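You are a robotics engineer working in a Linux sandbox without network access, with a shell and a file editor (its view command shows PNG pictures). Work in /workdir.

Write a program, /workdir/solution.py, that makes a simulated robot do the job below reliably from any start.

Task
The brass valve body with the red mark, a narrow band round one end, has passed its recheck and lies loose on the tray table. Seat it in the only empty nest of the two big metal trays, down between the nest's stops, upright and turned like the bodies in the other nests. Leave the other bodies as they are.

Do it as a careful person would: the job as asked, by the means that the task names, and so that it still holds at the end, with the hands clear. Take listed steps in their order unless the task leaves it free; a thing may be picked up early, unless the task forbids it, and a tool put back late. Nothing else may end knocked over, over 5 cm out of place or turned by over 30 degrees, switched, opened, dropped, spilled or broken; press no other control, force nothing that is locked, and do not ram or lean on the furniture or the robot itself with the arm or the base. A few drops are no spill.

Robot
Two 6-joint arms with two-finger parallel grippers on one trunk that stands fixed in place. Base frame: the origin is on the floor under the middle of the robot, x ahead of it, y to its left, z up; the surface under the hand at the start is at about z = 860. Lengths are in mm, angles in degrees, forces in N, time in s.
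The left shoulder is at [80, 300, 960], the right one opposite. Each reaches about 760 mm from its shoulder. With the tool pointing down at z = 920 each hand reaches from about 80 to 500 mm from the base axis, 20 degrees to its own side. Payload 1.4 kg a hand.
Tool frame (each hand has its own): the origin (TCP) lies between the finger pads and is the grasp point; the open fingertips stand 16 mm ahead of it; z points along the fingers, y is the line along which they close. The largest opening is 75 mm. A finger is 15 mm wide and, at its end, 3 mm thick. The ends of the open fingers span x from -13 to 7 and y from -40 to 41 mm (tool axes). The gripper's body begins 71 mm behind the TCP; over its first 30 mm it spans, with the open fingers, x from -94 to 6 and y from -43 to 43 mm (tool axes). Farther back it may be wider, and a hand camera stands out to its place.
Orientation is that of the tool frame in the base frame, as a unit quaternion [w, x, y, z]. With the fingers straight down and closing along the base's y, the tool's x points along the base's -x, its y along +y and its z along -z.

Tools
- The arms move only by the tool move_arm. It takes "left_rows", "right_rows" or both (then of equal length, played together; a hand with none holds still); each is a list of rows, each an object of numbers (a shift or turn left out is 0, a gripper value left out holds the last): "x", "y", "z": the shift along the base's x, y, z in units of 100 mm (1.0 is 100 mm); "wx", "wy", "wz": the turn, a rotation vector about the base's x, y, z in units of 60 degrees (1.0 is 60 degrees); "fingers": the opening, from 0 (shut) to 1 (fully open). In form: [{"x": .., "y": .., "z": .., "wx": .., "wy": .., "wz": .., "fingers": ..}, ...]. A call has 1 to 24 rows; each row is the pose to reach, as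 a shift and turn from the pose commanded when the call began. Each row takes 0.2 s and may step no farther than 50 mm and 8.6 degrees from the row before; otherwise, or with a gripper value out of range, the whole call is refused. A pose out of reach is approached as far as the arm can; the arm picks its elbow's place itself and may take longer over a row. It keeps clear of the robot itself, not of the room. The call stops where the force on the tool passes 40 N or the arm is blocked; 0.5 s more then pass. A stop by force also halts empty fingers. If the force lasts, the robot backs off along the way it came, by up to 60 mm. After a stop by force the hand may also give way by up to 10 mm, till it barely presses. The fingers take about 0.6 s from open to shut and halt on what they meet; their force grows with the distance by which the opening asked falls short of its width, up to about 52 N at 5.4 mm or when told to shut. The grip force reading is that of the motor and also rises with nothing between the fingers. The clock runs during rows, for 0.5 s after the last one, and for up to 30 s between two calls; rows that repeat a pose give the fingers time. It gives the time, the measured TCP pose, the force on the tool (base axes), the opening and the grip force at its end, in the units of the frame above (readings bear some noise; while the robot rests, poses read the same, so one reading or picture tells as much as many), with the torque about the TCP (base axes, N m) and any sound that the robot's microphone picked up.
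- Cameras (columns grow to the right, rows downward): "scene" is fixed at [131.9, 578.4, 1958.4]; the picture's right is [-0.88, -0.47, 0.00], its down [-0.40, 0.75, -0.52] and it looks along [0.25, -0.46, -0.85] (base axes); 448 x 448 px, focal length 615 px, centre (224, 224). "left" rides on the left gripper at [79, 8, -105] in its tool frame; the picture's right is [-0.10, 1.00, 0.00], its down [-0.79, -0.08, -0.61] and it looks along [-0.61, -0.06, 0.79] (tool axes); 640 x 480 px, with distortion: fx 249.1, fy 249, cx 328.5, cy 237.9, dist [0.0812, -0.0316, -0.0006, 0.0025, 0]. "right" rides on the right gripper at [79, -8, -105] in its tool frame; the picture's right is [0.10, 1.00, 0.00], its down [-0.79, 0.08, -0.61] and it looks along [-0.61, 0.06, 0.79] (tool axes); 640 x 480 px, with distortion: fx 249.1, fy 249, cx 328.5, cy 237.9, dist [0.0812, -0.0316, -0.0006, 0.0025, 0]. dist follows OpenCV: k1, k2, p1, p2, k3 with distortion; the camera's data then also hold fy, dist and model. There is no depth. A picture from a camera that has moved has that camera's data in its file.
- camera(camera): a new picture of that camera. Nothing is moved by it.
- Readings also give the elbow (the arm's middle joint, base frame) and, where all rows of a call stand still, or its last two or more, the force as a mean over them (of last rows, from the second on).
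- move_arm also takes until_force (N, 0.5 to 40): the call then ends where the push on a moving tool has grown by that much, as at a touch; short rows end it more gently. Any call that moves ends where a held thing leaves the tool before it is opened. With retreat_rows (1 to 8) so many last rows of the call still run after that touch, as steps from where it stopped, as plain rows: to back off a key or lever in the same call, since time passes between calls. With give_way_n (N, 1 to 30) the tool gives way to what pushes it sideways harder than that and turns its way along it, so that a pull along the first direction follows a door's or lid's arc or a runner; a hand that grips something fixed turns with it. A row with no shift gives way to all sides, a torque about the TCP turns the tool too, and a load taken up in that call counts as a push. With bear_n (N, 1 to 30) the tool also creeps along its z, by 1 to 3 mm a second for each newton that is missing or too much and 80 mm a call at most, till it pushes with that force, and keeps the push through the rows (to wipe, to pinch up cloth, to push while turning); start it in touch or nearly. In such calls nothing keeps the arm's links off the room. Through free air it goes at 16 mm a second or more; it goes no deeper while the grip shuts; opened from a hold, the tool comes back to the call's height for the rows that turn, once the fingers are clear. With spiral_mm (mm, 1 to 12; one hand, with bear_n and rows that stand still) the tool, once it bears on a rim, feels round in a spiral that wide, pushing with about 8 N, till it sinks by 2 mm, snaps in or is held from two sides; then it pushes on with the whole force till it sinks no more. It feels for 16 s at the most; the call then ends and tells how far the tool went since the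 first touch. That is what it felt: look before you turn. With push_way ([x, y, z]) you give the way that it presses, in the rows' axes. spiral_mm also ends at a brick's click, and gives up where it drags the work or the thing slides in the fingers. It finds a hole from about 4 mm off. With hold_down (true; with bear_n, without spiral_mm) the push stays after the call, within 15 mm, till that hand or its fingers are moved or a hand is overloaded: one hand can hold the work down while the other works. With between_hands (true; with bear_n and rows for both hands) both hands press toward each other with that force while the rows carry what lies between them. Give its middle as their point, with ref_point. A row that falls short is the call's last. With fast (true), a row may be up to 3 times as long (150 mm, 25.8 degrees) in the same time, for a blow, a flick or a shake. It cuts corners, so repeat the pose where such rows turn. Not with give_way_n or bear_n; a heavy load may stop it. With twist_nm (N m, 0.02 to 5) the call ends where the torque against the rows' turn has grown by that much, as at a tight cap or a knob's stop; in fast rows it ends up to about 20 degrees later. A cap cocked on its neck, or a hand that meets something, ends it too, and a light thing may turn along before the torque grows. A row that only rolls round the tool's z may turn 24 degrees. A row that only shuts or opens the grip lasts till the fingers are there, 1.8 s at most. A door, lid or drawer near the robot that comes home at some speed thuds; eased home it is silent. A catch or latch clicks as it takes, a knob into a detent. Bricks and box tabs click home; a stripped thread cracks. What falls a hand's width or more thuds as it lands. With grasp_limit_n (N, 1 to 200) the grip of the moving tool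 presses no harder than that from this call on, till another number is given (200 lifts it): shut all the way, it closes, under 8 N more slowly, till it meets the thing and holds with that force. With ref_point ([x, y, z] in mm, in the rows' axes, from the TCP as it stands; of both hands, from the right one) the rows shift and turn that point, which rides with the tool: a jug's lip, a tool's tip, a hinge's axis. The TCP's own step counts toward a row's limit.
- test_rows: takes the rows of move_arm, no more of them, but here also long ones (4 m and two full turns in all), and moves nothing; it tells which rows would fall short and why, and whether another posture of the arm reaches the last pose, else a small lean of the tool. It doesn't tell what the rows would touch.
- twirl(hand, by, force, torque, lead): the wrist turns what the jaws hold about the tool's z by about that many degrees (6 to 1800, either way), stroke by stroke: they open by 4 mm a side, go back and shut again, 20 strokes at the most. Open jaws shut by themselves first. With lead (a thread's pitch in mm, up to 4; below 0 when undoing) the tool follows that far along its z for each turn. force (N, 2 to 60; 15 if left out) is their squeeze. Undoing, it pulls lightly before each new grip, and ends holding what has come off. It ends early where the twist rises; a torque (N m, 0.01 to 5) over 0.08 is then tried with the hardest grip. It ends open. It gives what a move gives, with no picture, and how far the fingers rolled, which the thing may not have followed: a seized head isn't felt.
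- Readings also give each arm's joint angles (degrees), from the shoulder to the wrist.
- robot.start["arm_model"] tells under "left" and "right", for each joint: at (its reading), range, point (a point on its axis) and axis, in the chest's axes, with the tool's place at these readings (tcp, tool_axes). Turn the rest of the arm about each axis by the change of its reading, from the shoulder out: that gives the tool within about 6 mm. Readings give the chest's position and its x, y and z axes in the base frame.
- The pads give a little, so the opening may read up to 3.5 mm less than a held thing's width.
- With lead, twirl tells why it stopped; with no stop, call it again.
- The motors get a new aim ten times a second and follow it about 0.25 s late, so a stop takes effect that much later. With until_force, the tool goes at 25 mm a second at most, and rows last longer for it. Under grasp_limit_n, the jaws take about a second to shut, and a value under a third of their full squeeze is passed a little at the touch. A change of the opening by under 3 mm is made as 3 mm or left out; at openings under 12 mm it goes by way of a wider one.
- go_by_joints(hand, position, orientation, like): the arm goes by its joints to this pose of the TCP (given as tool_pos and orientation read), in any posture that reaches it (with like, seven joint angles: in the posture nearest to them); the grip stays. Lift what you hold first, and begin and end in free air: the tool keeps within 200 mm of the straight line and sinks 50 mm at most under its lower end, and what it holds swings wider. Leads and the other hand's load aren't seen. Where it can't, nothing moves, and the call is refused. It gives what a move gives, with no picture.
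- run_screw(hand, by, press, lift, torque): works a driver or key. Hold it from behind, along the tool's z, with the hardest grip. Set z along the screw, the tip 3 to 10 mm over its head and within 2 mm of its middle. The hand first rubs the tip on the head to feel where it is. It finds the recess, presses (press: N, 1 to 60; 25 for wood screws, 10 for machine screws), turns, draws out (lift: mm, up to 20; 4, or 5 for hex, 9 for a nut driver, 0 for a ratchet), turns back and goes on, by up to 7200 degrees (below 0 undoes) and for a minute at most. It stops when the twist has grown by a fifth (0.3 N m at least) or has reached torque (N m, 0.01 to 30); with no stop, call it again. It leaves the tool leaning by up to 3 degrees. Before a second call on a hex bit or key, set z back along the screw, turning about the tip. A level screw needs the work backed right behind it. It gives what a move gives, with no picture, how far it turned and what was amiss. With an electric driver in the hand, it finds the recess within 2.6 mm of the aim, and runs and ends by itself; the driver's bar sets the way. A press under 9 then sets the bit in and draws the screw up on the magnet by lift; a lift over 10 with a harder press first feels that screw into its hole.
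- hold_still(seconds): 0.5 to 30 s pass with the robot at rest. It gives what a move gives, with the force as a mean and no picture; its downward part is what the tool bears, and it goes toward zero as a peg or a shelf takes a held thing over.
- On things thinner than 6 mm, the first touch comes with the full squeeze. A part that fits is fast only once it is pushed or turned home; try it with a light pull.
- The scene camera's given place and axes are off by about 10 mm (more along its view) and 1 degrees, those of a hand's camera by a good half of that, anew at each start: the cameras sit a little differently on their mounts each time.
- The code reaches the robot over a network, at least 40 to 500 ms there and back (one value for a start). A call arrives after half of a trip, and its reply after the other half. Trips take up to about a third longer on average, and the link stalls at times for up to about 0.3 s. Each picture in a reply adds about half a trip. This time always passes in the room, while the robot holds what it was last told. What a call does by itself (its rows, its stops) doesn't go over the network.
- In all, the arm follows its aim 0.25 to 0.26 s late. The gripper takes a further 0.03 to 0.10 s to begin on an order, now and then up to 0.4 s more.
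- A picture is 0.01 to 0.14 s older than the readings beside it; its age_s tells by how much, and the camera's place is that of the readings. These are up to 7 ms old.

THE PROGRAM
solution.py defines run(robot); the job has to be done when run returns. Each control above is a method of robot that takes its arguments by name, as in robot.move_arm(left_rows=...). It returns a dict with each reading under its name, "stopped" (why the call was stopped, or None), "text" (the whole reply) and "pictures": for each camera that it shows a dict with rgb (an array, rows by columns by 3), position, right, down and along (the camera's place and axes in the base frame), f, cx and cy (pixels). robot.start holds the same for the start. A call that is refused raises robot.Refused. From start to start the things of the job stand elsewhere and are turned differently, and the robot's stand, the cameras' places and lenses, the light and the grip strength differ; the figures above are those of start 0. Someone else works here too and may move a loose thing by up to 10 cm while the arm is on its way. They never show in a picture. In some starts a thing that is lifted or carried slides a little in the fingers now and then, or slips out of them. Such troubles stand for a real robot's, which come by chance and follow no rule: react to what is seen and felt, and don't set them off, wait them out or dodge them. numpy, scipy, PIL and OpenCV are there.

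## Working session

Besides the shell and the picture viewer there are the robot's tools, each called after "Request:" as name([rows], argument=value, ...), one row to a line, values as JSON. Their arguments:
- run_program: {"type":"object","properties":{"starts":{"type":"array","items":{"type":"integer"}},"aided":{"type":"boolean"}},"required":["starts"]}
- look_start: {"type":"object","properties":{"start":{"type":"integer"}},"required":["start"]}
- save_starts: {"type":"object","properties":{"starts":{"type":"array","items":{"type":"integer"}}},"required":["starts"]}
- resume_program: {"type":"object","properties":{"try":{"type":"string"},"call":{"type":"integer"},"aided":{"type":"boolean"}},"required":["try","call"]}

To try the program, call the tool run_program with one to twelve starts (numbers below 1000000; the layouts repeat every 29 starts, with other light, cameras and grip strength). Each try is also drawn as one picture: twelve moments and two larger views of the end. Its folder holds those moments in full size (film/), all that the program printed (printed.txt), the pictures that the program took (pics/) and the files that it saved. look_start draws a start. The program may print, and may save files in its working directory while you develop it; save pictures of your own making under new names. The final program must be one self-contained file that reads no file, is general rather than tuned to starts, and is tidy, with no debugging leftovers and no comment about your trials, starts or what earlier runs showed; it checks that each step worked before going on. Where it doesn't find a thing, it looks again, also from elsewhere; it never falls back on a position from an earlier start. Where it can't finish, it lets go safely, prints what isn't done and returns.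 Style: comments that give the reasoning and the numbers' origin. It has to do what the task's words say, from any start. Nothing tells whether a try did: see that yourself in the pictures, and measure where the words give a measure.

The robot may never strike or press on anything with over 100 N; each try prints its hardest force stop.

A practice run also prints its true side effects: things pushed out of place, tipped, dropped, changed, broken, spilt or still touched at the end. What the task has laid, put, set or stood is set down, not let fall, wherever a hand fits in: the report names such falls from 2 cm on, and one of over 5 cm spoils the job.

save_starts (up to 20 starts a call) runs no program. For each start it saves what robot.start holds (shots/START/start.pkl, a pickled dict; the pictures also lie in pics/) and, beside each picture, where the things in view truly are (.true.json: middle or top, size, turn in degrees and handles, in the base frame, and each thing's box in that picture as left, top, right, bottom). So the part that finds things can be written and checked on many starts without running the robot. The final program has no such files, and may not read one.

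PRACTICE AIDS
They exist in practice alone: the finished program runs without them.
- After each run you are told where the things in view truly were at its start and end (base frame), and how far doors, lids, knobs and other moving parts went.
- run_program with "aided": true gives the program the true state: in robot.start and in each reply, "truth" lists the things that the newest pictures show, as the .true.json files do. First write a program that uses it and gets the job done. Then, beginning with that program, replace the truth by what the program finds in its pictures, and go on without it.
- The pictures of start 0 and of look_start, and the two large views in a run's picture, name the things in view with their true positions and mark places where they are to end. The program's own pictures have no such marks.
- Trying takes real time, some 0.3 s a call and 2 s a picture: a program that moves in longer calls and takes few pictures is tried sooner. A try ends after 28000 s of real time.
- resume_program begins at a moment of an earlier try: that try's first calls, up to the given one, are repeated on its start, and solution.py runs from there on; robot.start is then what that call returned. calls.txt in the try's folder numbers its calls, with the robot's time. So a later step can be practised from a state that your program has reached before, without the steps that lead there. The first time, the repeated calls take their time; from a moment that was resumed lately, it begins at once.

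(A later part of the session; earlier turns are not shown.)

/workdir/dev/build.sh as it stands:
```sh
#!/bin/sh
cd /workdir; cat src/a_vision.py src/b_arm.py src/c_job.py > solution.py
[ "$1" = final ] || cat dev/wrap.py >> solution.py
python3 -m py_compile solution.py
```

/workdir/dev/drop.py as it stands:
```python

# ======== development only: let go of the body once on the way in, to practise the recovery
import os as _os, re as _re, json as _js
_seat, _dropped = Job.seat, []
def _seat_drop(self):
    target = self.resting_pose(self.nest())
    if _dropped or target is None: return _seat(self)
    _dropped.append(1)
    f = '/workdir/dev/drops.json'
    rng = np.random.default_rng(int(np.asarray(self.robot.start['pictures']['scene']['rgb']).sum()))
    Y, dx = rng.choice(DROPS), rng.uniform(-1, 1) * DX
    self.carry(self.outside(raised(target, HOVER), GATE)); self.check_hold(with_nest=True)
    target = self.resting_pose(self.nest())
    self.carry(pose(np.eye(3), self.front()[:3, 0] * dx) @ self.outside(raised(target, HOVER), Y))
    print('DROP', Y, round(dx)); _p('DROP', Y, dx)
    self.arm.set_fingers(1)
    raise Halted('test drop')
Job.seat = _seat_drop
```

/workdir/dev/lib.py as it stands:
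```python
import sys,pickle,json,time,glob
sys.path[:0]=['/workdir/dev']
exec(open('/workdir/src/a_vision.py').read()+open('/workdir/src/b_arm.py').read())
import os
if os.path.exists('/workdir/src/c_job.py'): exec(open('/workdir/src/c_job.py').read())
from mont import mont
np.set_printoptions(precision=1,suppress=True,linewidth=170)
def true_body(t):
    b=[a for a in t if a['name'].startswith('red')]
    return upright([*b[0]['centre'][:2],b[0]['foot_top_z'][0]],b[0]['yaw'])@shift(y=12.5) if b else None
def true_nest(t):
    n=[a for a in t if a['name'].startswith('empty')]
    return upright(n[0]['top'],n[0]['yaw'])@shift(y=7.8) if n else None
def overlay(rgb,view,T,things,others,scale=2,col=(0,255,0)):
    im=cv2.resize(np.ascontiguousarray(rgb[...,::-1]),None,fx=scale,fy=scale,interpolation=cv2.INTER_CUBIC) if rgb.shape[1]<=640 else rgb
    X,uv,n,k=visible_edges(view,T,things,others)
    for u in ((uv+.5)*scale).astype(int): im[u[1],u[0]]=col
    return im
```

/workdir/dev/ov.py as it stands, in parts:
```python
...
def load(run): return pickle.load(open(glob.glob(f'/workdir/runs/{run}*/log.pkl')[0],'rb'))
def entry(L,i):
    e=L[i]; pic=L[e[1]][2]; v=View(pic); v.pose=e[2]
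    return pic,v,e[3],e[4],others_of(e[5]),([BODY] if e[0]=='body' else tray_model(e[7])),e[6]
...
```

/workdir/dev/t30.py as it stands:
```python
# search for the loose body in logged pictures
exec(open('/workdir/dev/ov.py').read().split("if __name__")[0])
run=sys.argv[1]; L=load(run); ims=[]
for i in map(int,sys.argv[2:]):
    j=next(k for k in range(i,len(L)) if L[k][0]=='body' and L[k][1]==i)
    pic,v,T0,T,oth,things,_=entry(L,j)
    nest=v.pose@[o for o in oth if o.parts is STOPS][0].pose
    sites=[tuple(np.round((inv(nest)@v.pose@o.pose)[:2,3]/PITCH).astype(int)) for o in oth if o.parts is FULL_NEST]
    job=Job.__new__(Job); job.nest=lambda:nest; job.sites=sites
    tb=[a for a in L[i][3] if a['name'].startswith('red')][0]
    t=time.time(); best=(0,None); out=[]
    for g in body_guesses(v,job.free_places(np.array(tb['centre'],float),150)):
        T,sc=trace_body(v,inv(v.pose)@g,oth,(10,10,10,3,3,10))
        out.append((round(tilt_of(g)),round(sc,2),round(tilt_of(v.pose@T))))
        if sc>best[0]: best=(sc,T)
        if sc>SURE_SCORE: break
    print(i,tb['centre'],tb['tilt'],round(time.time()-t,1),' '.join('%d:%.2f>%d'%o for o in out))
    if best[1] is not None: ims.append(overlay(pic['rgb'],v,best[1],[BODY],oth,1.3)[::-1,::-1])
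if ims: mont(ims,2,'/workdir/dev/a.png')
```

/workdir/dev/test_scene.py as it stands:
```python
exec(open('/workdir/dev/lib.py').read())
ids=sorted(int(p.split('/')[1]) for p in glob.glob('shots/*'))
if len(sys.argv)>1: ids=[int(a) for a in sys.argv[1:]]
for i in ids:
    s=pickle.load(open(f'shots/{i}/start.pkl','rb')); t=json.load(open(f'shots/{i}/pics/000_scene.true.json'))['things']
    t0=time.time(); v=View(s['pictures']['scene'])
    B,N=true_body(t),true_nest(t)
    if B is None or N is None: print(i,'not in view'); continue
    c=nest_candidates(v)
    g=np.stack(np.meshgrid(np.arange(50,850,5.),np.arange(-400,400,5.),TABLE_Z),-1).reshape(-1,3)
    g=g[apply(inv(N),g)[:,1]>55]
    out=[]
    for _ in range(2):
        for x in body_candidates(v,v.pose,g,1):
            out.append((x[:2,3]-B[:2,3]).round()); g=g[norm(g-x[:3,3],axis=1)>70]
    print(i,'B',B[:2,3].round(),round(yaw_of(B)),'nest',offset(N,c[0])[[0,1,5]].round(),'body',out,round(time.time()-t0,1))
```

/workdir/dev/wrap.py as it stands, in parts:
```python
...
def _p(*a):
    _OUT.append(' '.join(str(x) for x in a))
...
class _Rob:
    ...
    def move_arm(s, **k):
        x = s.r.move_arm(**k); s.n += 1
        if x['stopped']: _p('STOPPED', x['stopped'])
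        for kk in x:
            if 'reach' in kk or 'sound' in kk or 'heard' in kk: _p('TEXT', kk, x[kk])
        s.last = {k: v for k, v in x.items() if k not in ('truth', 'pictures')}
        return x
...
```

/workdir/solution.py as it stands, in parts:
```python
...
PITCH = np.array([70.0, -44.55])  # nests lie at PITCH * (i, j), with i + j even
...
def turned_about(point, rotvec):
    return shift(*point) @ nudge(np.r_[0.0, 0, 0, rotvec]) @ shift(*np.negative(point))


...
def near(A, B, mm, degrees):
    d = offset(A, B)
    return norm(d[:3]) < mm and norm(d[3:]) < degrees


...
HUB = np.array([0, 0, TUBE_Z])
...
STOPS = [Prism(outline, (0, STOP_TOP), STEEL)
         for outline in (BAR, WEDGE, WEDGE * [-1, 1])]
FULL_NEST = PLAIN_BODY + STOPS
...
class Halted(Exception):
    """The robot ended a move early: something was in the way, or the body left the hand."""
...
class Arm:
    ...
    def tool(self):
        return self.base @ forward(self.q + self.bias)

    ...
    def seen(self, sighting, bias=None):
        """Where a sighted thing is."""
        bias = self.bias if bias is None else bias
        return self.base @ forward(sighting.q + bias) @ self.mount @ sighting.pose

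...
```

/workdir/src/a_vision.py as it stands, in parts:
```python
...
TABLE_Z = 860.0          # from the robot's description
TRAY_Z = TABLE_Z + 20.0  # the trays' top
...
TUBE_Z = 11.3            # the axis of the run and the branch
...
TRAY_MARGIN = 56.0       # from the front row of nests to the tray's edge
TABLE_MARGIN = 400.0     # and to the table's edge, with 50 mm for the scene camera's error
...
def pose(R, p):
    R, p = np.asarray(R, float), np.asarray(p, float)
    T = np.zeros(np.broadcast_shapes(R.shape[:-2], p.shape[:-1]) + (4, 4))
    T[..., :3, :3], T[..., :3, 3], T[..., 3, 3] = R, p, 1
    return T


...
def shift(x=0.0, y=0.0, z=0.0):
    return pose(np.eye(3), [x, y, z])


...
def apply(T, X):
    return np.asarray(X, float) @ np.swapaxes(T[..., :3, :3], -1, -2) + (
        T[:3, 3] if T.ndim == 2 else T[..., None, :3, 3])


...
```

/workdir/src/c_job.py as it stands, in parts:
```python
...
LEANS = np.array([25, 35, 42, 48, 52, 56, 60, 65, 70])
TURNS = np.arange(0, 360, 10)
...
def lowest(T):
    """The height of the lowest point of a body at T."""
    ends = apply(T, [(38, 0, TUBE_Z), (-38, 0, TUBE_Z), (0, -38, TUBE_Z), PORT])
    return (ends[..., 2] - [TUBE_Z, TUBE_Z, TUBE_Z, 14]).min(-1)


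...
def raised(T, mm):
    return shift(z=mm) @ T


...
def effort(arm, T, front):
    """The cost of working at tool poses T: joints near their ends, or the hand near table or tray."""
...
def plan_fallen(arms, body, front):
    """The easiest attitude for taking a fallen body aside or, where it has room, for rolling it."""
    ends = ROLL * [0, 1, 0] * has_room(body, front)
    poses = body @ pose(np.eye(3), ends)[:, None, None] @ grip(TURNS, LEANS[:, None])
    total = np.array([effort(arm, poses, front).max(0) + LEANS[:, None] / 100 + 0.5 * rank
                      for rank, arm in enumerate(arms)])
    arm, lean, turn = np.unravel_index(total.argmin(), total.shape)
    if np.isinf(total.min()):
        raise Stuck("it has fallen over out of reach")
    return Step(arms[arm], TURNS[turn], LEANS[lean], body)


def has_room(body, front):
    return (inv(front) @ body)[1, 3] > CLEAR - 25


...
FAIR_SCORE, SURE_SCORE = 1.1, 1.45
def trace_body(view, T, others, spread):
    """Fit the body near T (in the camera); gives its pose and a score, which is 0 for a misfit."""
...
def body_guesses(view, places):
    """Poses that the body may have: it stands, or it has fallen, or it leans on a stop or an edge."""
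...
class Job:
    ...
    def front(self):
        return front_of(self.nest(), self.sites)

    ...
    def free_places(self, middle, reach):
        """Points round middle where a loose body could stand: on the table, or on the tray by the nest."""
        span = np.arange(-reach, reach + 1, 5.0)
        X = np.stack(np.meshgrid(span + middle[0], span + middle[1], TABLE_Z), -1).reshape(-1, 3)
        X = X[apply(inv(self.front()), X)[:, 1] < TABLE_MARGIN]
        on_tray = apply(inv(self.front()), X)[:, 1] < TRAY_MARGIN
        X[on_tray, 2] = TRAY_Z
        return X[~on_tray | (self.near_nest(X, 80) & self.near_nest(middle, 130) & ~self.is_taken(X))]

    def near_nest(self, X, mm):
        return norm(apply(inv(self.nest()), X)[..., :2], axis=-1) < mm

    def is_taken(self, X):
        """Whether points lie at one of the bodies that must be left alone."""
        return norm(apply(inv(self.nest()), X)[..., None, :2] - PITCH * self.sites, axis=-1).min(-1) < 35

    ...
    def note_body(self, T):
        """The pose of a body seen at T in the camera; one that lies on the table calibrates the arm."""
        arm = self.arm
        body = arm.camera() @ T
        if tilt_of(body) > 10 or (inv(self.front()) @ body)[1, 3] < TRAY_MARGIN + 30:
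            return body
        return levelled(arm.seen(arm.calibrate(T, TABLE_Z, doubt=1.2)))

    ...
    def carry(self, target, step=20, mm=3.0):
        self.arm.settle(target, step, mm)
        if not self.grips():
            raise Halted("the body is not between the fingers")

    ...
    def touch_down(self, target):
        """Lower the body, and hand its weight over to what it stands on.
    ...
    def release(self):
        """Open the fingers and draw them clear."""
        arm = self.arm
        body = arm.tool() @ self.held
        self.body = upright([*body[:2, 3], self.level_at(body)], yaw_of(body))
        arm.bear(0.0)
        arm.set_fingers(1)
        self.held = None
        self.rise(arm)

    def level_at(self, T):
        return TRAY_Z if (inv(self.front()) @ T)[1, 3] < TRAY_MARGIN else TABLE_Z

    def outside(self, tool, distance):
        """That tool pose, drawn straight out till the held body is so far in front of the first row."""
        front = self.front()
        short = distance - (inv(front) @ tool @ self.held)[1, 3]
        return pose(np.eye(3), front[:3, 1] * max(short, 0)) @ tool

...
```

```bash
cd /workdir; python3 - <<'E'
p='src/c_job.py'; s=open(p).read()
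old=s[s.index('        X = X[apply(inv(self.front()), X)[:, 1] < TABLE_MARGIN]'):s.index('    def near_nest')]
new='''        X[:, 2] = self.level_at(X)
        by_nest = self.near_nest(X, 90) & self.near_nest(middle, 130) & ~self.is_taken(X)
        return X[np.where(X[:, 2] == TRAY_Z, by_nest, self.ahead(X) < TABLE_MARGIN)]

    def ahead(self, X):
        """How far in front of the first row of nests points lie."""
        return apply(inv(self.front()), X)[..., 1]

    def level_at(self, X):
        """The height at which a body rests there; on the table, its tubes keep it from the tray's edge."""
        return np.where(self.ahead(X) < TRAY_MARGIN + TUBE_Z, TRAY_Z, TABLE_Z)

'''
s=s.replace(old,new)
s=s.replace('''    def level_at(self, T):
        return TRAY_Z if (inv(self.front()) @ T)[1, 3] < TRAY_MARGIN else TABLE_Z

''','')
s=s.replace("self.level_at(body)]","self.level_at(body[:3, 3])]")
s=s.replace("(inv(self.front()) @ body)[1, 3] < TRAY_MARGIN + 30","self.ahead(body[:3, 3]) < TRAY_MARGIN + 30")
s=s.replace('''        front = self.front()
        short = distance - (inv(front) @ tool @ self.held)[1, 3]
        return pose(np.eye(3), front[:3, 1] * max(short, 0)) @ tool''','''        short = distance - self.ahead((tool @ self.held)[:3, 3])
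        return shift(*self.front()[:3, 1] * max(short, 0)) @ tool''')
open(p,'w').write(s)
E
sed -i 's/body_candidates(v,v.pose,g,1)/body_candidates(v,g,1)/' dev/test_scene.py
export OMP_NUM_THREADS=1; (python3 dev/t30.py 015_start17 69 73 93 113 131 2>&1 | cut -c1-200) & python3 dev/test_scene.py | sed 's/array//g' | cut -c1-130; wait
```

```text
0 B [436. -33.] -179 nest [-9.  4.  1.] body [([ -6., -12.])] 0.4
1 B [450. -56.] 47 nest [ -5. -29.   1.] body [([ 15., -24.])] 0.3
2 B [461. -71.] -55 nest [-2. -8.  2.] body [([  9., -14.])] 0.4
3 B [ 459. -120.] 67 nest [ 8. 13. -0.] body [([-4., 10.])] 0.4
4 B [436. -25.] -139 nest [ 0. -7.  0.] body [([ 9., -5.])] 0.5
5 B [429.  22.] 78 nest [-19.   4.  -0.] body [([  1., -12.])] 0.3
6 B [488. -38.] 72 nest [12. -2. -1.] body [([ 7., 13.])] 0.4
7 B [431.  21.] 175 nest [ 3. 11. -0.] body [([-1., 14.])] 0.3
8 B [ 373. -143.] -155 nest [ 7. 13.  1.] body [([-8.,  3.])] 0.4
9 B [501. -86.] -154 nest [-27.  -3.  -1.] body [([ -1., -29.])] 0.5
10 B [533. -67.] -78 nest [-5. -4.  0.] body [([ 2., -3.])] 0.3
11 B [ 352. -100.] -116 nest [-7. -6.  0.] body [([  3., -10.])] 0.3
12 B [393.  69.] -41 nest [ -1. -39.   1.] body [([32.,  1.])] 0.3
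13 B [516. -30.] 98 nest [-7. -3.  0.] body [([ -6., -15.])] 0.3
14 B [410.  76.] -60 nest [ 48. -17.   0.] body [([15., 49.])] 0.4
15 B [450. -13.] 22 nest [33.  9.  1.] body [([-15.,  33.])] 0.3
16 B [506. -33.] -113 nest [ 39. -12.   1.] body [([14., 38.])] 0.3
17 B [457.  14.] -81 nest [  4. -14.   0.] body [([ 3., 16.])] 0.3
18 B [490.  63.] 109 nest [3. 1. 1.] body [([-5.,  7.])] 0.3
19 B [458. -66.] -124 nest [-2. -2. -1.] body [([-8.,  1.])] 0.3
20 B [ 445. -157.] 140 nest [-7. 16.  1.] body [([  0., -13.])] 0.4
21 B [394.  44.] -170 nest [11. -1. -0.] body [([-4., 11.])] 0.3
22 B [ 507. -170.] 36 nest [-17.   8.   0.] body [([ -2., -30.])] 0.3
23 B [397. -45.] 106 nest [11. -7.  1.] body [([13.,  5.])] 0.5
24 B [442.  -2.] 10 nest [11.  6. -1.] body [([-17.,  12.])] 0.3
25 B [499. 137.] 2 nest [-23.  32.   0.] body [([-29., -17.])] 0.3
26 B [402. -23.] 59 nest [-3. -2. -0.] body [([ 3., -2.])] 0.4
27 B [470.  60.] -168 nest [ 0. -4.  0.] body [([0., 0.])] 0.3
28 B [ 626. -137.] -35 nest [ -7. -19.   0.] body [([14., -8.])] 0.3
29 B [436. -33.] -179 nest [-5.  1. -0.] body [([ -6., -12.])] 0.3
30 B [450. -56.] 47 nest [29. -7.  0.] body [([ 5., 26.])] 0.3
33 B [436. -25.] -139 nest [-6.  4.  1.] body [([-1.,  0.])] 0.3
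34 B [429.  22.] 78 nest [-37.  14.  -0.] body [([-24., -37.])] 0.4
36 B [431.  21.] 175 nest [ 2. 14.  1.] body [([-36.,  -6.])] 0.3
38 B [501. -86.] -154 nest [-17. -32.   1.] body [([ 29., -24.])] 0.4
41 B [393.  69.] -41 nest [ 17. -13.   1.] body [([12., 16.])] 0.2
44 B [450. -13.] 22 nest [-6.  3.  1.] body [([ -0., -17.])] 0.5
47 B [490.  63.] 109 nest [-37.  -7.   1.] body [([ 20., -38.])] 0.3
50 B [394.  44.] -170 nest [ 1. -0.  0.] body [([ 1., 11.])] 0.3
51 B [ 507. -170.] 36 nest [-2. -4.  2.] body [([33., -0.])] 0.3
54 B [499. 137.] 2 nest [ -7. -16.  -0.] body [([ 21., -12.])] 0.4
57 B [ 626. -137.] -35 nest [-10.  16.  -1.] body [([-11.,  -8.]), ([-266.,  502.])] 0.5
59 B [450. -56.] 47 nest [ 4. 24.  0.] body [([-20.,  -4.])] 0.5
70 B [393.  69.] -41 nest [-11.  -3.   1.] body [([-13., -14.])] 0.3
76 B [490.  63.] 109 nest [10. -7. -0.] body [([10., 12.])] 0.3
80 B [ 507. -170.] 36 nest [  4. -15.   0.] body [([13., 10.])] 0.4
86 B [ 626. -137.] -35 nest [10. -6.  0.] body [([-6.,  7.]), ([-271.,  467.])] 0.5
99 B [393.  69.] -41 nest [-11.   7.   1.] body [([-8., -9.])] 0.2
115 B [ 626. -137.] -35 nest [12. -2. -0.] body [([-26.,  12.])] 0.3
69 [555.0, 7.0, 895.0] 121 11.7 0:0.00>9 0:0.00>13 0:0.00>0 0:0.64>1 82:0.83>82 82:0.00>86 82:0.00>77 115:1.33>119 115:0.00>115 115:0.00>115 20:0.00>16 20:0.00>20 15:0.00>20 15:0.00>9 20:0.95>11 20:0.
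73 [555.0, 7.0, 895.0] 121 9.8 0:0.00>4 0:0.00>0 0:0.79>0 0:0.00>4 82:0.00>82 82:0.00>93 82:0.00>82 115:1.38>120 115:0.00>115 115:0.00>103 20:0.00>17 20:0.00>20 15:0.00>9 15:0.00>15 20:1.18>32 20:0.00
93 [555.0, 7.0, 895.0] 121 9.1 0:0.84>2 0:0.00>1 0:0.82>7 0:0.95>2 82:0.00>89 82:0.96>82 82:0.00>82 115:1.34>117 115:0.00>117 115:0.00>115 20:0.00>20 20:0.00>22 15:0.00>15 15:0.00>15 20:0.00>20 20:0.0
113 [555.0, 7.0, 895.0] 121 8.7 0:0.00>1 0:0.00>0 0:0.89>5 0:0.92>0 82:0.00>91 82:0.95>81 82:0.00>91 115:1.33>120 115:0.00>117 115:0.00>118 20:0.00>20 20:0.00>24 15:0.00>3 15:0.00>17 20:0.00>22 20:0.0
Traceback (most recent call last):
  File "/workdir/dev/t30.py", line 5, in <module>
    j=next(k for k in range(i,len(L)) if L[k][0]=='body' and L[k][1]==i)
StopIteration
```

```bash
cd /workdir; python3 - <<'E'
p='dev/wrap.py'; s=open(p).read()
s=s.replace('''        x = s.r.move_arm(**k); s.n += 1
''','''        if s.n > 330: raise RuntimeError('call cap')
        x = s.r.move_arm(**k); s.n += 1
''')
open(p,'w').write(s)
p='src/c_job.py'; s=open(p).read()
s=s.replace('''    total = np.array([effort(arm, poses, front).max(0) + LEANS[:, None] / 100 + 0.5 * rank
                      for rank, arm in enumerate(arms)])
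''','''    total = np.array([effort(arm, poses, front).max(0) + LEANS[:, None] / 100 + 0.5 * rank
                      for rank, arm in enumerate(arms)])
    # Jaws that close along the run take the branch however far the body has rolled.
    total += (not has_room(body, front)) * np.cos(np.radians(TURNS)) ** 2
''')
open(p,'w').write(s)
E
cat > dev/topple.py <<'E'

# ======== development only: tip the body over once, to practise the recovery
_pick, _toppled = Job.pick, []
def _pick_topple(self):
    _pick(self)
    if _toppled: return
    arm = self.arm
    body = arm.tool() @ self.held
    T = body @ turned_about(HUB, [-32, 0, 0])
    T = raised(T, TABLE_Z + 3 - lowest(T))
    target = T @ inv(self.held)
    if not np.isfinite(effort(arm, target, self.front())): return print('cannot topple')
    _toppled.append(1)
    self.carry(target)
    self.touch_down(raised(target, -3))
    self.release()
    print('TOPPLED'); _p('TOPPLED')
    raise Halted('test')
Job.pick = _pick_topple
E
cat > dev/t33.py <<'E'
exec(open('/workdir/dev/ov.py').read().split("if __name__")[0])
for run in sys.argv[1:]:
    run=run.split('/')[-1]
    L=load(run); seen=[]
    for j,e in enumerate(L):
        if e[0]=='body' and e[6][0]==10 and e[1] not in seen:
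            i=e[1]; seen.append(i)
            if len(seen)>4: break
            tb=[a for a in L[i][3] if a['name'].startswith('red')]
            if not tb or tb[0]['tilt']>3: continue
            pic,v,T0,T,oth,things,_=entry(L,j)
            nest=v.pose@[o for o in oth if o.parts is STOPS][0].pose
            sites=[tuple(np.round((inv(nest)@v.pose@o.pose)[:2,3]/PITCH).astype(int)) for o in oth if o.parts is FULL_NEST]
            job=Job.__new__(Job); job.nest=lambda:nest; job.sites=sites
            B=true_body(L[i][3]); best=(FAIR_SCORE,None); n=0
            for g in body_guesses(v,job.free_places(B[:3,3],150)):
                T,sc=trace_body(v,inv(v.pose)@g,oth,(10,10,10,3,3,10)); n+=1
                if sc>best[0]: best=(sc,T)
                if sc>SURE_SCORE: break
            ok=best[1] is not None and near(v.pose@best[1],B,45,10)
            print(run,i,n,round(best[0],2),'ok' if ok else 'BAD',flush=True)
E
export OMP_NUM_THREADS=1; (python3 dev/t33.py runs/013* runs/015_start1* > dev/r1.txt 2>&1 &  python3 dev/t33.py runs/014* > dev/r2.txt 2>&1; wait); cat dev/r1.txt dev/r2.txt | awk '{print $3,$5}' | sort | uniq -c; awk '$3>1 || $5!="ok"' dev/r1.txt dev/r2.txt
dev/build.sh; (cat dev/drop.py; echo "DROPS, DX = [80, 70, 62, 45, 30, 20, 12], 6") >> solution.py
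```

```text
     58 1 ok
      2 18 ok
      4 2 ok
      2 3 ok
013_start12 21 2 1.62 ok
013_start14 15 2 1.46 ok
015_start19 15 18 1.41 ok
014_start10 15 18 1.45 ok
014_start2 15 3 1.5 ok
014_start2 51 2 1.61 ok
014_start22 15 3 1.5 ok
014_start22 51 2 1.61 ok
```

Request:
run_program(starts=[17,21], aided=true)

```text
start 17: the program ran to its end; ended at 244 s after 117 calls; force stops 0; side effects: none; picture: runs/016_start17/film.png
truly, at the start (base frame, mm): red-marked valve body middle [445.0, 12.0, 885.0], turned -81.0 degrees; empty tray nest top [641.0, 11.0, 880.0], turned 90.0 degrees; brass valve body middle [646.0, -268.0, 905.0], turned 92.0 degrees; brass valve body middle [646.0, -451.0, 905.0], turned 90.0 degrees; brass valve body middle [646.0, -128.0, 905.0], turned 91.0 degrees; brass valve body middle [690.0, -199.0, 905.0], turned 89.0 degrees; brass valve body middle [735.0, -269.0, 905.0], turned 88.0 degrees; brass valve body middle [690.0, 81.0, 905.0], turned 92.0 degrees; brass valve body middle [690.0, -522.0, 905.0], turned 89.0 degrees; brass valve body middle [735.0, -451.0, 905.0], turned 92.0 degrees; brass valve body middle [735.0, -130.0, 905.0], turned 89.0 degrees; brass valve body middle [690.0, -59.0, 905.0], turned 91.0 degrees; brass valve body middle [646.0, -592.0, 905.0], turned 88.0 degrees; brass valve body middle [780.0, -200.0, 905.0], turned 88.0 degrees; brass valve body middle [824.0, -268.0, 905.0], turned 92.0 degrees; brass valve body middle [780.0, -522.0, 905.0], turned 89.0 degrees
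truly, at the end (base frame, mm): red-marked valve body middle [648.0, 13.0, 905.0], turned 90.0 degrees; empty tray nest top [641.0, 11.0, 880.0], turned 90.0 degrees; brass valve body middle [646.0, -451.0, 905.0], turned 90.0 degrees; brass valve body middle [646.0, -268.0, 905.0], turned 92.0 degrees; brass valve body middle [690.0, -381.0, 905.0], turned 91.0 degrees; brass valve body middle [646.0, -592.0, 905.0], turned 88.0 degrees; brass valve body middle [690.0, -522.0, 905.0], turned 89.0 degrees; brass valve body middle [646.0, -128.0, 905.0], turned 91.0 degrees; brass valve body middle [690.0, -199.0, 905.0], turned 89.0 degrees; brass valve body middle [735.0, -451.0, 905.0], turned 92.0 degrees
DROP 30 -4
Starting over: test drop
The marked body is seated in the nest.
picks 4 pics 32 ['SEATED True [ 2.2 -1.8  0.3  0.2 -0.4  0.1]']

start 21: the program ran to its end; ended at 154 s after 88 calls; force stops 0; side effects: none; picture: runs/016_start21/film.png
truly, at the start (base frame, mm): red-marked valve body middle [392.0, 56.0, 885.0], turned -170.0 degrees; empty tray nest top [641.0, 61.0, 880.0], turned 90.0 degrees; brass valve body middle [646.0, -218.0, 905.0], turned 92.0 degrees; brass valve body middle [646.0, -401.0, 905.0], turned 90.0 degrees; brass valve body middle [690.0, -331.0, 905.0], turned 91.0 degrees; brass valve body middle [690.0, -149.0, 905.0], turned 89.0 degrees; brass valve body middle [646.0, -78.0, 905.0], turned 91.0 degrees; brass valve body middle [690.0, 131.0, 905.0], turned 92.0 degrees; brass valve body middle [690.0, -472.0, 905.0], turned 89.0 degrees; brass valve body middle [735.0, -219.0, 905.0], turned 88.0 degrees; brass valve body middle [646.0, -542.0, 905.0], turned 88.0 degrees; brass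 valve body middle [735.0, -401.0, 905.0], turned 92.0 degrees; brass valve body middle [780.0, -332.0, 905.0], turned 91.0 degrees; brass valve body middle [735.0, -80.0, 905.0], turned 89.0 degrees; brass valve body middle [780.0, -150.0, 905.0], turned 88.0 degrees; brass valve body middle [735.0, 61.0, 905.0], turned 91.0 degrees
truly, at the end (base frame, mm): red-marked valve body middle [646.0, 61.0, 905.0], turned 89.0 degrees; empty tray nest top [641.0, 61.0, 880.0], turned 90.0 degrees; brass valve body middle [646.0, -401.0, 905.0], turned 90.0 degrees; brass valve body middle [646.0, -542.0, 905.0], turned 88.0 degrees; brass valve body middle [646.0, -218.0, 905.0], turned 92.0 degrees; brass valve body middle [690.0, -331.0, 905.0], turned 91.0 degrees; brass valve body middle [690.0, -472.0, 905.0], turned 89.0 degrees; brass valve body middle [735.0, -401.0, 905.0], turned 92.0 degrees
DROP 45 -1
Starting over: a pose was out of reach
Starting over: the body is not seen in the fingers
The marked body is seated in the nest.
picks 3 pics 25 ['SEATED True [ 0.6 -0.   0.4  0.4 -0.5 -0.2]']
```

```bash
cd /workdir; cat > dev/brief.sh <<'E'
#!/bin/sh
# key lines of a trace
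grep -v "^  body\|^  tray\|^  calib\|^  move\|^  held\|^  bear" $(ls -d /workdir/runs/$1*)/trace.txt | cut -c1-170
E
chmod +x dev/brief.sh; dev/brief.sh 016_start17 | sed -n '/DROP/,$p'; echo; dev/brief.sh 016_start21 | sed -n '/DROP/,$p'
```

```text
DROP 30 -3.5131799525505736
  fingers 1 74.9 0.0 [593.3   9.7 941.5]
  fingers 1 74.9 0.1 [593.5   8.3 942.4]
#pic 68 call 59 left ([557.0, 7.0, 895.0], 90.0, 123)
#pic 72 call 61 left ([557.0, 7.0, 895.0], 90.0, 123)
PLAN fallen [548.8   6.2 872.5] -90 left turn 80 lean 42 front 75.0
#pic 92 call 63 left ([557.0, 7.0, 895.0], 90.0, 123)
PLAN fallen [548.    6.7 873.9] -89 left turn 80 lean 42 front 76.0
#pic 95 call 65 left ([557.0, 7.0, 895.0], 90.0, 123)
#pic 98 call 67 left ([557.0, 7.0, 895.0], 90.0, 123)
  fingers 0 22.4 53.2 [547.2   8.3 926.7]
#pic 101 call 71 left ([558.0, 6.0, 925.0], 80.0, 122)
  HOLD [  0.3 -37.3  11.1] [-89.7  -0.1 -78.5] in nest 
  fingers 1 74.9 0.0 [452.    4.  925.7]
#pic 113 call 85 left ([525.0, -10.0, 885.0], 81.0, 0)
PLAN body [507.7  -5.6 859.7] 82 left turn 240 lean 52 nest
#pic 116 call 87 left ([525.0, -10.0, 885.0], 81.0, 0)
PLAN body [505.4  -6.3 860.2] 82 left turn 240 lean 52 nest
#pic 119 call 89 left ([525.0, -10.0, 885.0], 81.0, 0)
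#pic 122 call 91 left ([525.0, -10.0, 885.0], 81.0, 0)
  fingers 0 28.1 53.0 [503.7  -6.9 905. ]
#pic 125 call 95 left ([526.0, -11.0, 906.0], 81.0, 1)
  HOLD [ 1.2  1.6 44.3] [-119.5    0.4   52.2] in nest 
#pic 128 call 97 left ([533.0, 7.0, 920.0], 90.0, 0)
  HOLD [ 0.6  0.6 44. ] [-120.3    0.    52.1] in nest [ -4.5 113.2  16.1  -0.3  -0.3  -0.2]
#pic 134 call 101 left ([647.0, 12.0, 923.0], 90.0, 1)
  HOLD [-0.3 -0.7 43.8] [-120.9   -0.3   52.8] in nest [ 2.2  0.2 19.3  0.7 -0.7  0.7]
#pic 140 call 105 left ([647.0, 11.0, 919.0], 90.0, 1)
  HOLD [ 0.  -0.3 43.9] [-120.8   -0.2   52.7] in nest [ 0.  -0.1 14.8  0.4  0.1 -0.1]
#pic 147 call 111 left ([648.0, 13.0, 906.0], 90.0, 0)
  HOLD [ 0.5  0.6 44.2] [-120.5    0.3   52. ] in nest [ 1.2 -2.8  0.8 -0.7  0.6 -0.4]
  fingers 1 74.9 0.1 [626.6  15.9 924.1]
#pic 152 call 116 left ([648.0, 13.0, 905.0], 90.0, 0)
SEATED True [ 2.2 -1.8  0.3  0.2 -0.4  0.1]

DROP 45 -1.0518833982094717
TEXT left hand out of reach, approached as far as the arm can row 1 (row 1: the arm can't take that pose from this posture; short by 0.0 mm and 3.0 degrees)
  fingers 1 75.0 0.0 [599.4  55.3 945.3]
#pic 36 call 31 left ([592.0, 64.0, 909.0], 90.0, 15)
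PLAN body [584.9  57.1 878.9] 90 left turn 230 lean 56 nest
#pic 39 call 33 left ([592.0, 64.0, 909.0], 90.0, 15)
PLAN body [585.6  57.8 877.8] 90 left turn 230 lean 56 nest
#pic 42 call 35 left ([592.0, 64.0, 909.0], 90.0, 15)
#pic 45 call 37 left ([592.0, 64.0, 909.0], 90.0, 15)
  fingers 0 26.4 60.3 [585.1  57.2 926. ]
#pic 48 call 41 left ([595.0, 62.0, 932.0], 93.0, 11)
  fingers 1 75.0 0.1 [485.7  53.8 907.6]
#pic 59 call 54 left ([502.0, 60.0, 885.0], 92.0, 0)
PLAN body [501.8  52.  859.6] 93 left turn 250 lean 52 nest
#pic 62 call 56 left ([502.0, 60.0, 885.0], 92.0, 0)
PLAN body [497.9  52.5 858.8] 92 left turn 250 lean 52 nest
#pic 66 call 59 left ([502.0, 60.0, 885.0], 92.0, 0)
#pic 69 call 61 left ([502.0, 60.0, 885.0], 92.0, 0)
  fingers 0 28.2 59.8 [492.1  53.  903.9]
#pic 72 call 65 left ([503.0, 59.0, 906.0], 92.0, 0)
  HOLD [ 1.5  3.  42.6] [-111.2    0.1   51.7] in nest 
#pic 75 call 67 left ([536.0, 60.0, 921.0], 89.0, 0)
  HOLD [ 1.5  4.8 43. ] [-111.     1.2   53.1] in nest [ -2.  110.4  17.5   1.3   0.4   0.4]
#pic 79 call 69 left ([650.0, 62.0, 923.0], 89.0, 2)
  HOLD [ 1.6  4.4 42.9] [-110.5    0.3   52.6] in nest [ 1.1 -4.8 17.6 -1.1 -0.6 -0.9]
#pic 83 call 71 left ([648.0, 62.0, 921.0], 90.0, 1)
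  HOLD [ 1.6  3.3 42.9] [-111.    -0.1   52.2] in nest [ 1.8 -1.8 16.7 -0.8 -0.2  0.7]
#pic 89 call 75 left ([646.0, 60.0, 922.0], 89.0, 1)
  HOLD [ 1.8  3.9 42.9] [-111.2   -0.1   53. ] in nest [-0.9 -0.3 18.1  0.9 -0.1  0.2]
#pic 97 call 82 left ([645.0, 61.0, 906.0], 89.0, 1)
  HOLD [ 1.9  4.5 43. ] [-110.4    0.3   52.8] in nest [ 0.4 -0.3  0.9 -0.2  0.5 -1.1]
  fingers 1 75.0 0.0 [635.   58.7 924.3]
#pic 102 call 87 left ([646.0, 61.0, 905.0], 89.0, 0)
SEATED True [ 0.6 -0.   0.4  0.4 -0.5 -0.2]
```

```bash
cd /workdir; dev/build.sh; cat dev/topple.py >> solution.py
```

```text
(no output)
```

Request:
run_program(starts=[23,24,25,26,27,1], aided=true)

```text
start 23: the program ran to its end; ended at 110 s after 39 calls; force stops 0; side effects: none; picture: runs/017_start23/film.png
truly, at the start (base frame, mm): red-marked valve body middle [409.0, -42.0, 885.0], turned 106.0 degrees; empty tray nest top [641.0, 11.0, 880.0], turned 90.0 degrees; brass valve body middle [646.0, -268.0, 905.0], turned 92.0 degrees; brass valve body middle [646.0, -451.0, 905.0], turned 90.0 degrees; brass valve body middle [646.0, -128.0, 905.0], turned 91.0 degrees; brass valve body middle [690.0, -381.0, 905.0], turned 91.0 degrees; brass valve body middle [690.0, -199.0, 905.0], turned 89.0 degrees; brass valve body middle [735.0, -269.0, 905.0], turned 88.0 degrees; brass valve body middle [690.0, 81.0, 905.0], turned 92.0 degrees; brass valve body middle [690.0, -522.0, 905.0], turned 89.0 degrees; brass valve body middle [735.0, -451.0, 905.0], turned 92.0 degrees; brass valve body middle [735.0, -130.0, 905.0], turned 89.0 degrees; brass valve body middle [690.0, -59.0, 905.0], turned 91.0 degrees; brass valve body middle [646.0, -592.0, 905.0], turned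 88.0 degrees; brass valve body middle [780.0, -382.0, 905.0], turned 91.0 degrees; brass valve body middle [780.0, -200.0, 905.0], turned 88.0 degrees
truly, at the end (base frame, mm): red-marked valve body middle [647.0, 9.0, 905.0], turned 92.0 degrees; empty tray nest top [641.0, 11.0, 880.0], turned 90.0 degrees; brass valve body middle [646.0, -451.0, 905.0], turned 90.0 degrees; brass valve body middle [646.0, -268.0, 905.0], turned 92.0 degrees; brass valve body middle [690.0, -381.0, 905.0], turned 91.0 degrees; brass valve body middle [646.0, -592.0, 905.0], turned 88.0 degrees; brass valve body middle [690.0, -522.0, 905.0], turned 89.0 degrees; brass valve body middle [646.0, -128.0, 905.0], turned 91.0 degrees; brass valve body middle [690.0, -199.0, 905.0], turned 89.0 degrees; brass valve body middle [735.0, -451.0, 905.0], turned 92.0 degrees
cannot topple
The marked body is seated in the nest.
picks 1 pics 13 ['SEATED True [-1.5 -1.6  0.3  0.1  0.2  1.4]']

start 24: the program ran to its end; ended at 142 s after 53 calls; force stops 0; side effects: none; picture: runs/017_start24/film.png
truly, at the start (base frame, mm): red-marked valve body middle [444.0, -14.0, 885.0], turned 10.0 degrees; empty tray nest top [691.0, -39.0, 880.0], turned 90.0 degrees; brass valve body middle [696.0, -318.0, 905.0], turned 92.0 degrees; brass valve body middle [696.0, -178.0, 905.0], turned 91.0 degrees; brass valve body middle [740.0, -249.0, 905.0], turned 89.0 degrees; brass valve body middle [696.0, -501.0, 905.0], turned 90.0 degrees; brass valve body middle [740.0, -431.0, 905.0], turned 91.0 degrees; brass valve body middle [740.0, -109.0, 905.0], turned 91.0 degrees; brass valve body middle [785.0, -180.0, 905.0], turned 89.0 degrees; brass valve body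 middle [830.0, -250.0, 905.0], turned 88.0 degrees; brass valve body middle [785.0, -501.0, 905.0], turned 92.0 degrees; brass valve body middle [740.0, -572.0, 905.0], turned 89.0 degrees; brass valve body middle [740.0, 31.0, 905.0], turned 92.0 degrees; brass valve body middle [830.0, -432.0, 905.0], turned 91.0 degrees; brass valve body middle [696.0, -642.0, 905.0], turned 88.0 degrees
truly, at the end (base frame, mm): red-marked valve body middle [695.0, -42.0, 905.0], turned 90.0 degrees; empty tray nest top [691.0, -39.0, 880.0], turned 90.0 degrees; brass valve body middle [696.0, -318.0, 905.0], turned 92.0 degrees; brass valve body middle [696.0, -501.0, 905.0], turned 90.0 degrees; brass valve body middle [740.0, -431.0, 905.0], turned 91.0 degrees
cannot topple
The marked body is seated in the nest.
picks 1 pics 18 ['SEATED True [-2.4 -0.4  0.3  0.2 -0.1 -0.2]']

start 25: the program ran to its end; ended at 108 s after 48 calls; force stops 0; side effects: none; picture: runs/017_start25/film.png
truly, at the start (base frame, mm): red-marked valve body middle [499.0, 125.0, 885.0], turned 2.0 degrees; empty tray nest top [641.0, 61.0, 880.0], turned 90.0 degrees; brass valve body middle [646.0, -218.0, 905.0], turned 92.0 degrees; brass valve body middle [646.0, -401.0, 905.0], turned 90.0 degrees; brass valve body middle [690.0, -331.0, 905.0], turned 91.0 degrees; brass valve body middle [690.0, -149.0, 905.0], turned 89.0 degrees; brass valve body middle [646.0, -78.0, 905.0], turned 91.0 degrees; brass valve body middle [690.0, 131.0, 905.0], turned 92.0 degrees; brass valve body middle [690.0, -472.0, 905.0], turned 89.0 degrees; brass valve body middle [735.0, -219.0, 905.0], turned 88.0 degrees; brass valve body middle [646.0, -542.0, 905.0],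 turned 88.0 degrees; brass valve body middle [780.0, -332.0, 905.0], turned 91.0 degrees; brass valve body middle [735.0, -80.0, 905.0], turned 89.0 degrees; brass valve body middle [780.0, -150.0, 905.0], turned 88.0 degrees; brass valve body middle [735.0, 61.0, 905.0], turned 91.0 degrees; brass valve body middle [690.0, -9.0, 905.0], turned 91.0 degrees
truly, at the end (base frame, mm): red-marked valve body middle [645.0, 63.0, 905.0], turned 92.0 degrees; empty tray nest top [641.0, 61.0, 880.0], turned 90.0 degrees; brass valve body middle [646.0, -401.0, 905.0], turned 90.0 degrees; brass valve body middle [646.0, -542.0, 905.0], turned 88.0 degrees; brass valve body middle [646.0, -218.0, 905.0], turned 92.0 degrees; brass valve body middle [690.0, -331.0, 905.0], turned 91.0 degrees; brass valve body middle [690.0, -472.0, 905.0], turned 89.0 degrees; brass valve body middle [735.0, -401.0, 905.0], turned 92.0 degrees
cannot topple
The marked body is seated in the nest.
picks 1 pics 14 ['SEATED True [ 1.7 -0.1  0.1  0.1  0.1  1.3]']

start 26: the program ran to its end; ended at 142 s after 52 calls; force stops 0; side effects: none; picture: runs/017_start26/film.png
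truly, at the start (base frame, mm): red-marked valve body middle [413.0, -29.0, 885.0], turned 59.0 degrees; empty tray nest top [641.0, 61.0, 880.0], turned 90.0 degrees; brass valve body middle [646.0, -218.0, 905.0], turned 92.0 degrees; brass valve body middle [646.0, -401.0, 905.0], turned 90.0 degrees; brass valve body middle [690.0, -331.0, 905.0], turned 91.0 degrees; brass valve body middle [690.0, -149.0, 905.0], turned 89.0 degrees; brass valve body middle [646.0, -78.0, 905.0], turned 91.0 degrees; brass valve body middle [690.0, -472.0, 905.0], turned 89.0 degrees; brass valve body middle [690.0, 131.0, 905.0], turned 92.0 degrees; brass valve body middle [646.0, -542.0, 905.0], turned 88.0 degrees; brass valve body middle [735.0, -219.0, 905.0], turned 88.0 degrees; brass valve body middle [735.0, -401.0, 905.0], turned 92.0 degrees; brass valve body middle [780.0, -332.0, 905.0], turned 91.0 degrees; brass valve body middle [735.0, -80.0, 905.0], turned 89.0 degrees; brass valve body middle [780.0, -150.0, 905.0], turned 88.0 degrees; brass valve body middle [735.0, -541.0, 905.0], turned 90.0 degrees
truly, at the end (base frame, mm): red-marked valve body middle [646.0, 58.0, 905.0], turned 91.0 degrees; empty tray nest top [641.0, 61.0, 880.0], turned 90.0 degrees; brass valve body middle [646.0, -401.0, 905.0], turned 90.0 degrees; brass valve body middle [646.0, -542.0, 905.0], turned 88.0 degrees; brass valve body middle [646.0, -218.0, 905.0], turned 92.0 degrees; brass valve body middle [690.0, -331.0, 905.0], turned 91.0 degrees; brass valve body middle [690.0, -472.0, 905.0], turned 89.0 degrees; brass valve body middle [735.0, -401.0, 905.0], turned 92.0 degrees
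cannot topple
The marked body is seated in the nest.
picks 1 pics 17 ['SEATED True [-1.7 -0.9 -0.   0.2 -0.  -0. ]']

start 27: the program ran to its end; ended at 255 s after 136 calls; force stops 0; side effects: none; picture: runs/017_start27/film.png
truly, at the start (base frame, mm): red-marked valve body middle [467.0, 72.0, 885.0], turned -168.0 degrees; empty tray nest top [641.0, 11.0, 880.0], turned 90.0 degrees; brass valve body middle [646.0, -268.0, 905.0], turned 92.0 degrees; brass valve body middle [646.0, -128.0, 905.0], turned 91.0 degrees; brass valve body middle [690.0, -199.0, 905.0], turned 89.0 degrees; brass valve body middle [735.0, -269.0, 905.0], turned 88.0 degrees; brass valve body middle [690.0, 81.0, 905.0], turned 92.0 degrees; brass valve body middle [690.0, -522.0, 905.0], turned 89.0 degrees; brass valve body middle [735.0, -130.0, 905.0], turned 89.0 degrees; brass valve body middle [646.0, -592.0, 905.0], turned 88.0 degrees; brass valve body middle [690.0, -59.0, 905.0], turned 91.0 degrees; brass valve body middle [780.0, -200.0, 905.0], turned 88.0 degrees; brass valve body middle [824.0, -268.0, 905.0], turned 92.0 degrees; brass valve body middle [780.0, 80.0, 905.0], turned 89.0 degrees; brass valve body middle [780.0, -522.0, 905.0], turned 89.0 degrees; brass valve body middle [735.0, 11.0, 905.0], turned 91.0 degrees
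truly, at the end (base frame, mm): red-marked valve body middle [646.0, 14.0, 905.0], turned 91.0 degrees; empty tray nest top [641.0, 11.0, 880.0], turned 90.0 degrees; brass valve body middle [646.0, -451.0, 905.0], turned 90.0 degrees; brass valve body middle [646.0, -268.0, 905.0], turned 92.0 degrees; brass valve body middle [690.0, -381.0, 905.0], turned 91.0 degrees; brass valve body middle [646.0, -592.0, 905.0], turned 88.0 degrees; brass valve body middle [690.0, -522.0, 905.0], turned 89.0 degrees; brass valve body middle [646.0, -128.0, 905.0], turned 91.0 degrees; brass valve body middle [690.0, -199.0, 905.0], turned 89.0 degrees; brass valve body middle [735.0, -451.0, 905.0], turned 92.0 degrees
cannot topple
Starting over: the body is not seen in the fingers
cannot topple
Starting over: stopped in row 4 (left hand): the held thing left the tool; the commanded pose is now the measured one
Starting over: the body is not seen in the fingers
cannot topple
The marked body is seated in the nest.
picks 4 pics 36 ['SEATED True [ 2.1 -1.1 -0.1  0.  -0.2  1.2]']

start 1: the program ran to its end; ended at 362 s after 214 calls; force stops 0; side effects: none; picture: runs/017_start1/film.png
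truly, at the start (base frame, mm): red-marked valve body middle [459.0, -65.0, 885.0], turned 47.0 degrees; empty tray nest top [741.0, 11.0, 880.0], turned 90.0 degrees; brass valve body middle [746.0, -268.0, 905.0], turned 92.0 degrees; brass valve body middle [746.0, -451.0, 905.0], turned 90.0 degrees; brass valve body middle [746.0, -128.0, 905.0], turned 91.0 degrees; brass valve body middle [790.0, -199.0, 905.0], turned 89.0 degrees; brass valve body middle [835.0, -269.0, 905.0], turned 88.0 degrees; brass valve body middle [790.0, -522.0, 905.0], turned 89.0 degrees; brass valve body middle [790.0, 81.0, 905.0], turned 92.0 degrees; brass valve body middle [746.0, -592.0, 905.0], turned 88.0 degrees
truly, at the end (base frame, mm): red-marked valve body middle [748.0, 12.0, 905.0], turned 92.0 degrees; empty tray nest top [741.0, 11.0, 880.0], turned 90.0 degrees
cannot topple
Starting over: stopped in row 10 (left hand): the held thing left the tool; the commanded pose is now the measured one
cannot topple
cannot topple
cannot topple
Starting over: stopped in row 7 (left hand): the held thing left the tool; the commanded pose is now the measured one
cannot topple
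cannot topple
Starting over: stopped in row 4 (left hand): the held thing left the tool; the commanded pose is now the measured one
cannot topple
The marked body is seated in the nest.
picks 9 pics 56 ['SEATED True [ 1.2 -2.2  0.6 -0.1  0.1  1.4]']
```

```bash
cd /workdir; dev/brief.sh 017_start27 | sed -n '6,70p'
```

```text
#pic 18 call 13 left ([467.0, 72.0, 885.0], -168.0, 0)
PLAN body [465.1  59.4 859.9] -167 left turn 210 lean 56 nest
#pic 21 call 15 left ([467.0, 72.0, 885.0], -168.0, 0)
#pic 24 call 17 left ([467.0, 72.0, 885.0], -168.0, 0)
  fingers 0 28.1 54.3 [459.   52.5 901.5]
#pic 27 call 21 left ([468.0, 68.0, 910.0], -167.0, 0)
  HOLD [ 1.9  2.3 39.8] [-150.2    2.5   57. ] in nest 
#pic 30 call 24 left ([532.0, 8.0, 916.0], 75.0, 3)
  fingers 1 74.6 0.1 [478.8   3.1 908.3]
#pic 43 call 39 left ([502.0, 8.0, 885.0], 74.0, 0)
PLAN body [483.8   1.8 859.2] 72 left turn 240 lean 52 nest
#pic 46 call 41 left ([502.0, 8.0, 885.0], 74.0, 0)
PLAN body [484.3   4.6 859.9] 73 left turn 240 lean 56 nest
#pic 49 call 43 left ([502.0, 8.0, 885.0], 74.0, 0)
#pic 52 call 45 left ([502.0, 8.0, 885.0], 74.0, 0)
  fingers 0 28.1 54.1 [482.7   7.  904. ]
#pic 55 call 49 left ([506.0, 8.0, 908.0], 75.0, 1)
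  HOLD [ 0.8  0.1 42.9] [-119.4   -0.8   54.4] in nest 
#pic 58 call 51 left ([538.0, 14.0, 920.0], 90.0, 1)
  HOLD [ 1.   2.  43.1] [-119.4    0.6   56.5] in nest [  1.5 110.2  16.3   2.3   0.2   0.1]
STOPPED stopped in row 4 (left hand): the held thing left the tool; the commanded pose is now the measured one
  fingers 1 74.9 0.1 [545.5   2.7 956.7]
#pic 63 call 57 left ([485.0, 11.0, 890.0], 96.0, 46)
PLAN body [462.2   7.7 852.6] 85 left turn 240 lean 52 nest
#pic 83 call 59 left ([485.0, 11.0, 890.0], 96.0, 46)
PLAN body [458.6   5.7 853.4] 87 left turn 240 lean 52 nest
#pic 104 call 61 left ([485.0, 11.0, 890.0], 96.0, 46)
#pic 108 call 64 left ([485.0, 11.0, 890.0], 96.0, 46)
PLAN fallen [497.    8.  854.7] -80 left turn 50 lean 35 front 130.0
#pic 128 call 66 left ([485.0, 11.0, 890.0], 96.0, 46)
PLAN body [457.6   6.2 849. ] 96 left turn 240 lean 52 nest
#pic 132 call 69 left ([485.0, 11.0, 890.0], 96.0, 46)
#pic 138 call 74 left ([485.0, 11.0, 890.0], 96.0, 46)
#pic 142 call 77 left ([484.0, 11.0, 890.0], 97.0, 46)
#pic 148 call 82 left ([484.0, 11.0, 890.0], 97.0, 46)
  fingers 0 26.4 54.5 [457.5  -1.6 901. ]
#pic 154 call 89 left ([475.0, -1.0, 908.0], 70.0, 5)
  fingers 1 74.6 0.0 [453.8  -7.1 902.2]
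#pic 165 call 102 left ([477.0, -7.0, 885.0], 70.0, 0)
PLAN body [462.3  -8.9 859. ] 70 left turn 240 lean 56 nest
#pic 168 call 104 left ([477.0, -7.0, 885.0], 70.0, 0)
PLAN body [458.5  -8.2 859.6] 70 left turn 240 lean 56 nest
#pic 172 call 107 left ([477.0, -7.0, 885.0], 70.0, 0)
#pic 175 call 109 left ([477.0, -7.0, 885.0], 70.0, 0)
  fingers 0 28.1 54.1 [457.1  -3.6 903.1]
#pic 178 call 113 left ([480.0, -8.0, 909.0], 70.0, 1)
  HOLD [ 2.4  3.5 42.2] [-119.3   -0.1   57.2] in nest 
#pic 182 call 116 left ([535.0, 11.0, 922.0], 90.0, 1)
  HOLD [ 2.6  4.7 42.2] [-118.4    0.7   57.7] in nest [ -2.7 110.   18.    1.    0.4  -1.3]
#pic 186 call 118 left ([645.0, 12.0, 923.0], 91.0, 2)
  HOLD [ 2.5  6.3 42.4] [-118.5    2.5   59.6] in nest [-1.6 -1.6 17.7  2.3  1.3 -0.3]
#pic 191 call 121 left ([644.0, 17.0, 922.0], 91.0, 4)
  HOLD [ 2.3  5.  42.3] [-119.     1.8   58.3] in nest [ 3.9 -1.5 16.2 -1.2  0.1  0.6]
#pic 196 call 124 left ([644.0, 12.0, 923.0], 91.0, 2)
  HOLD [ 2.3  5.7 42.4] [-118.8    2.3   59.2] in nest [-0.2 -0.2 17.7  1.5 -0.  -0.2]
#pic 203 call 130 left ([644.0, 14.0, 907.0], 91.0, 4)
  HOLD [ 2.6  5.7 42.3] [-118.4    1.8   58.7] in nest [ 0.8 -1.4  0.7 -1.3  0.3 -0.2]
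  fingers 1 74.6 0.0 [618.6  11.2 922.4]
#pic 208 call 135 left ([646.0, 14.0, 905.0], 91.0, 0)
SEATED True [ 2.1 -1.1 -0.1  0.  -0.2  1.2]
```

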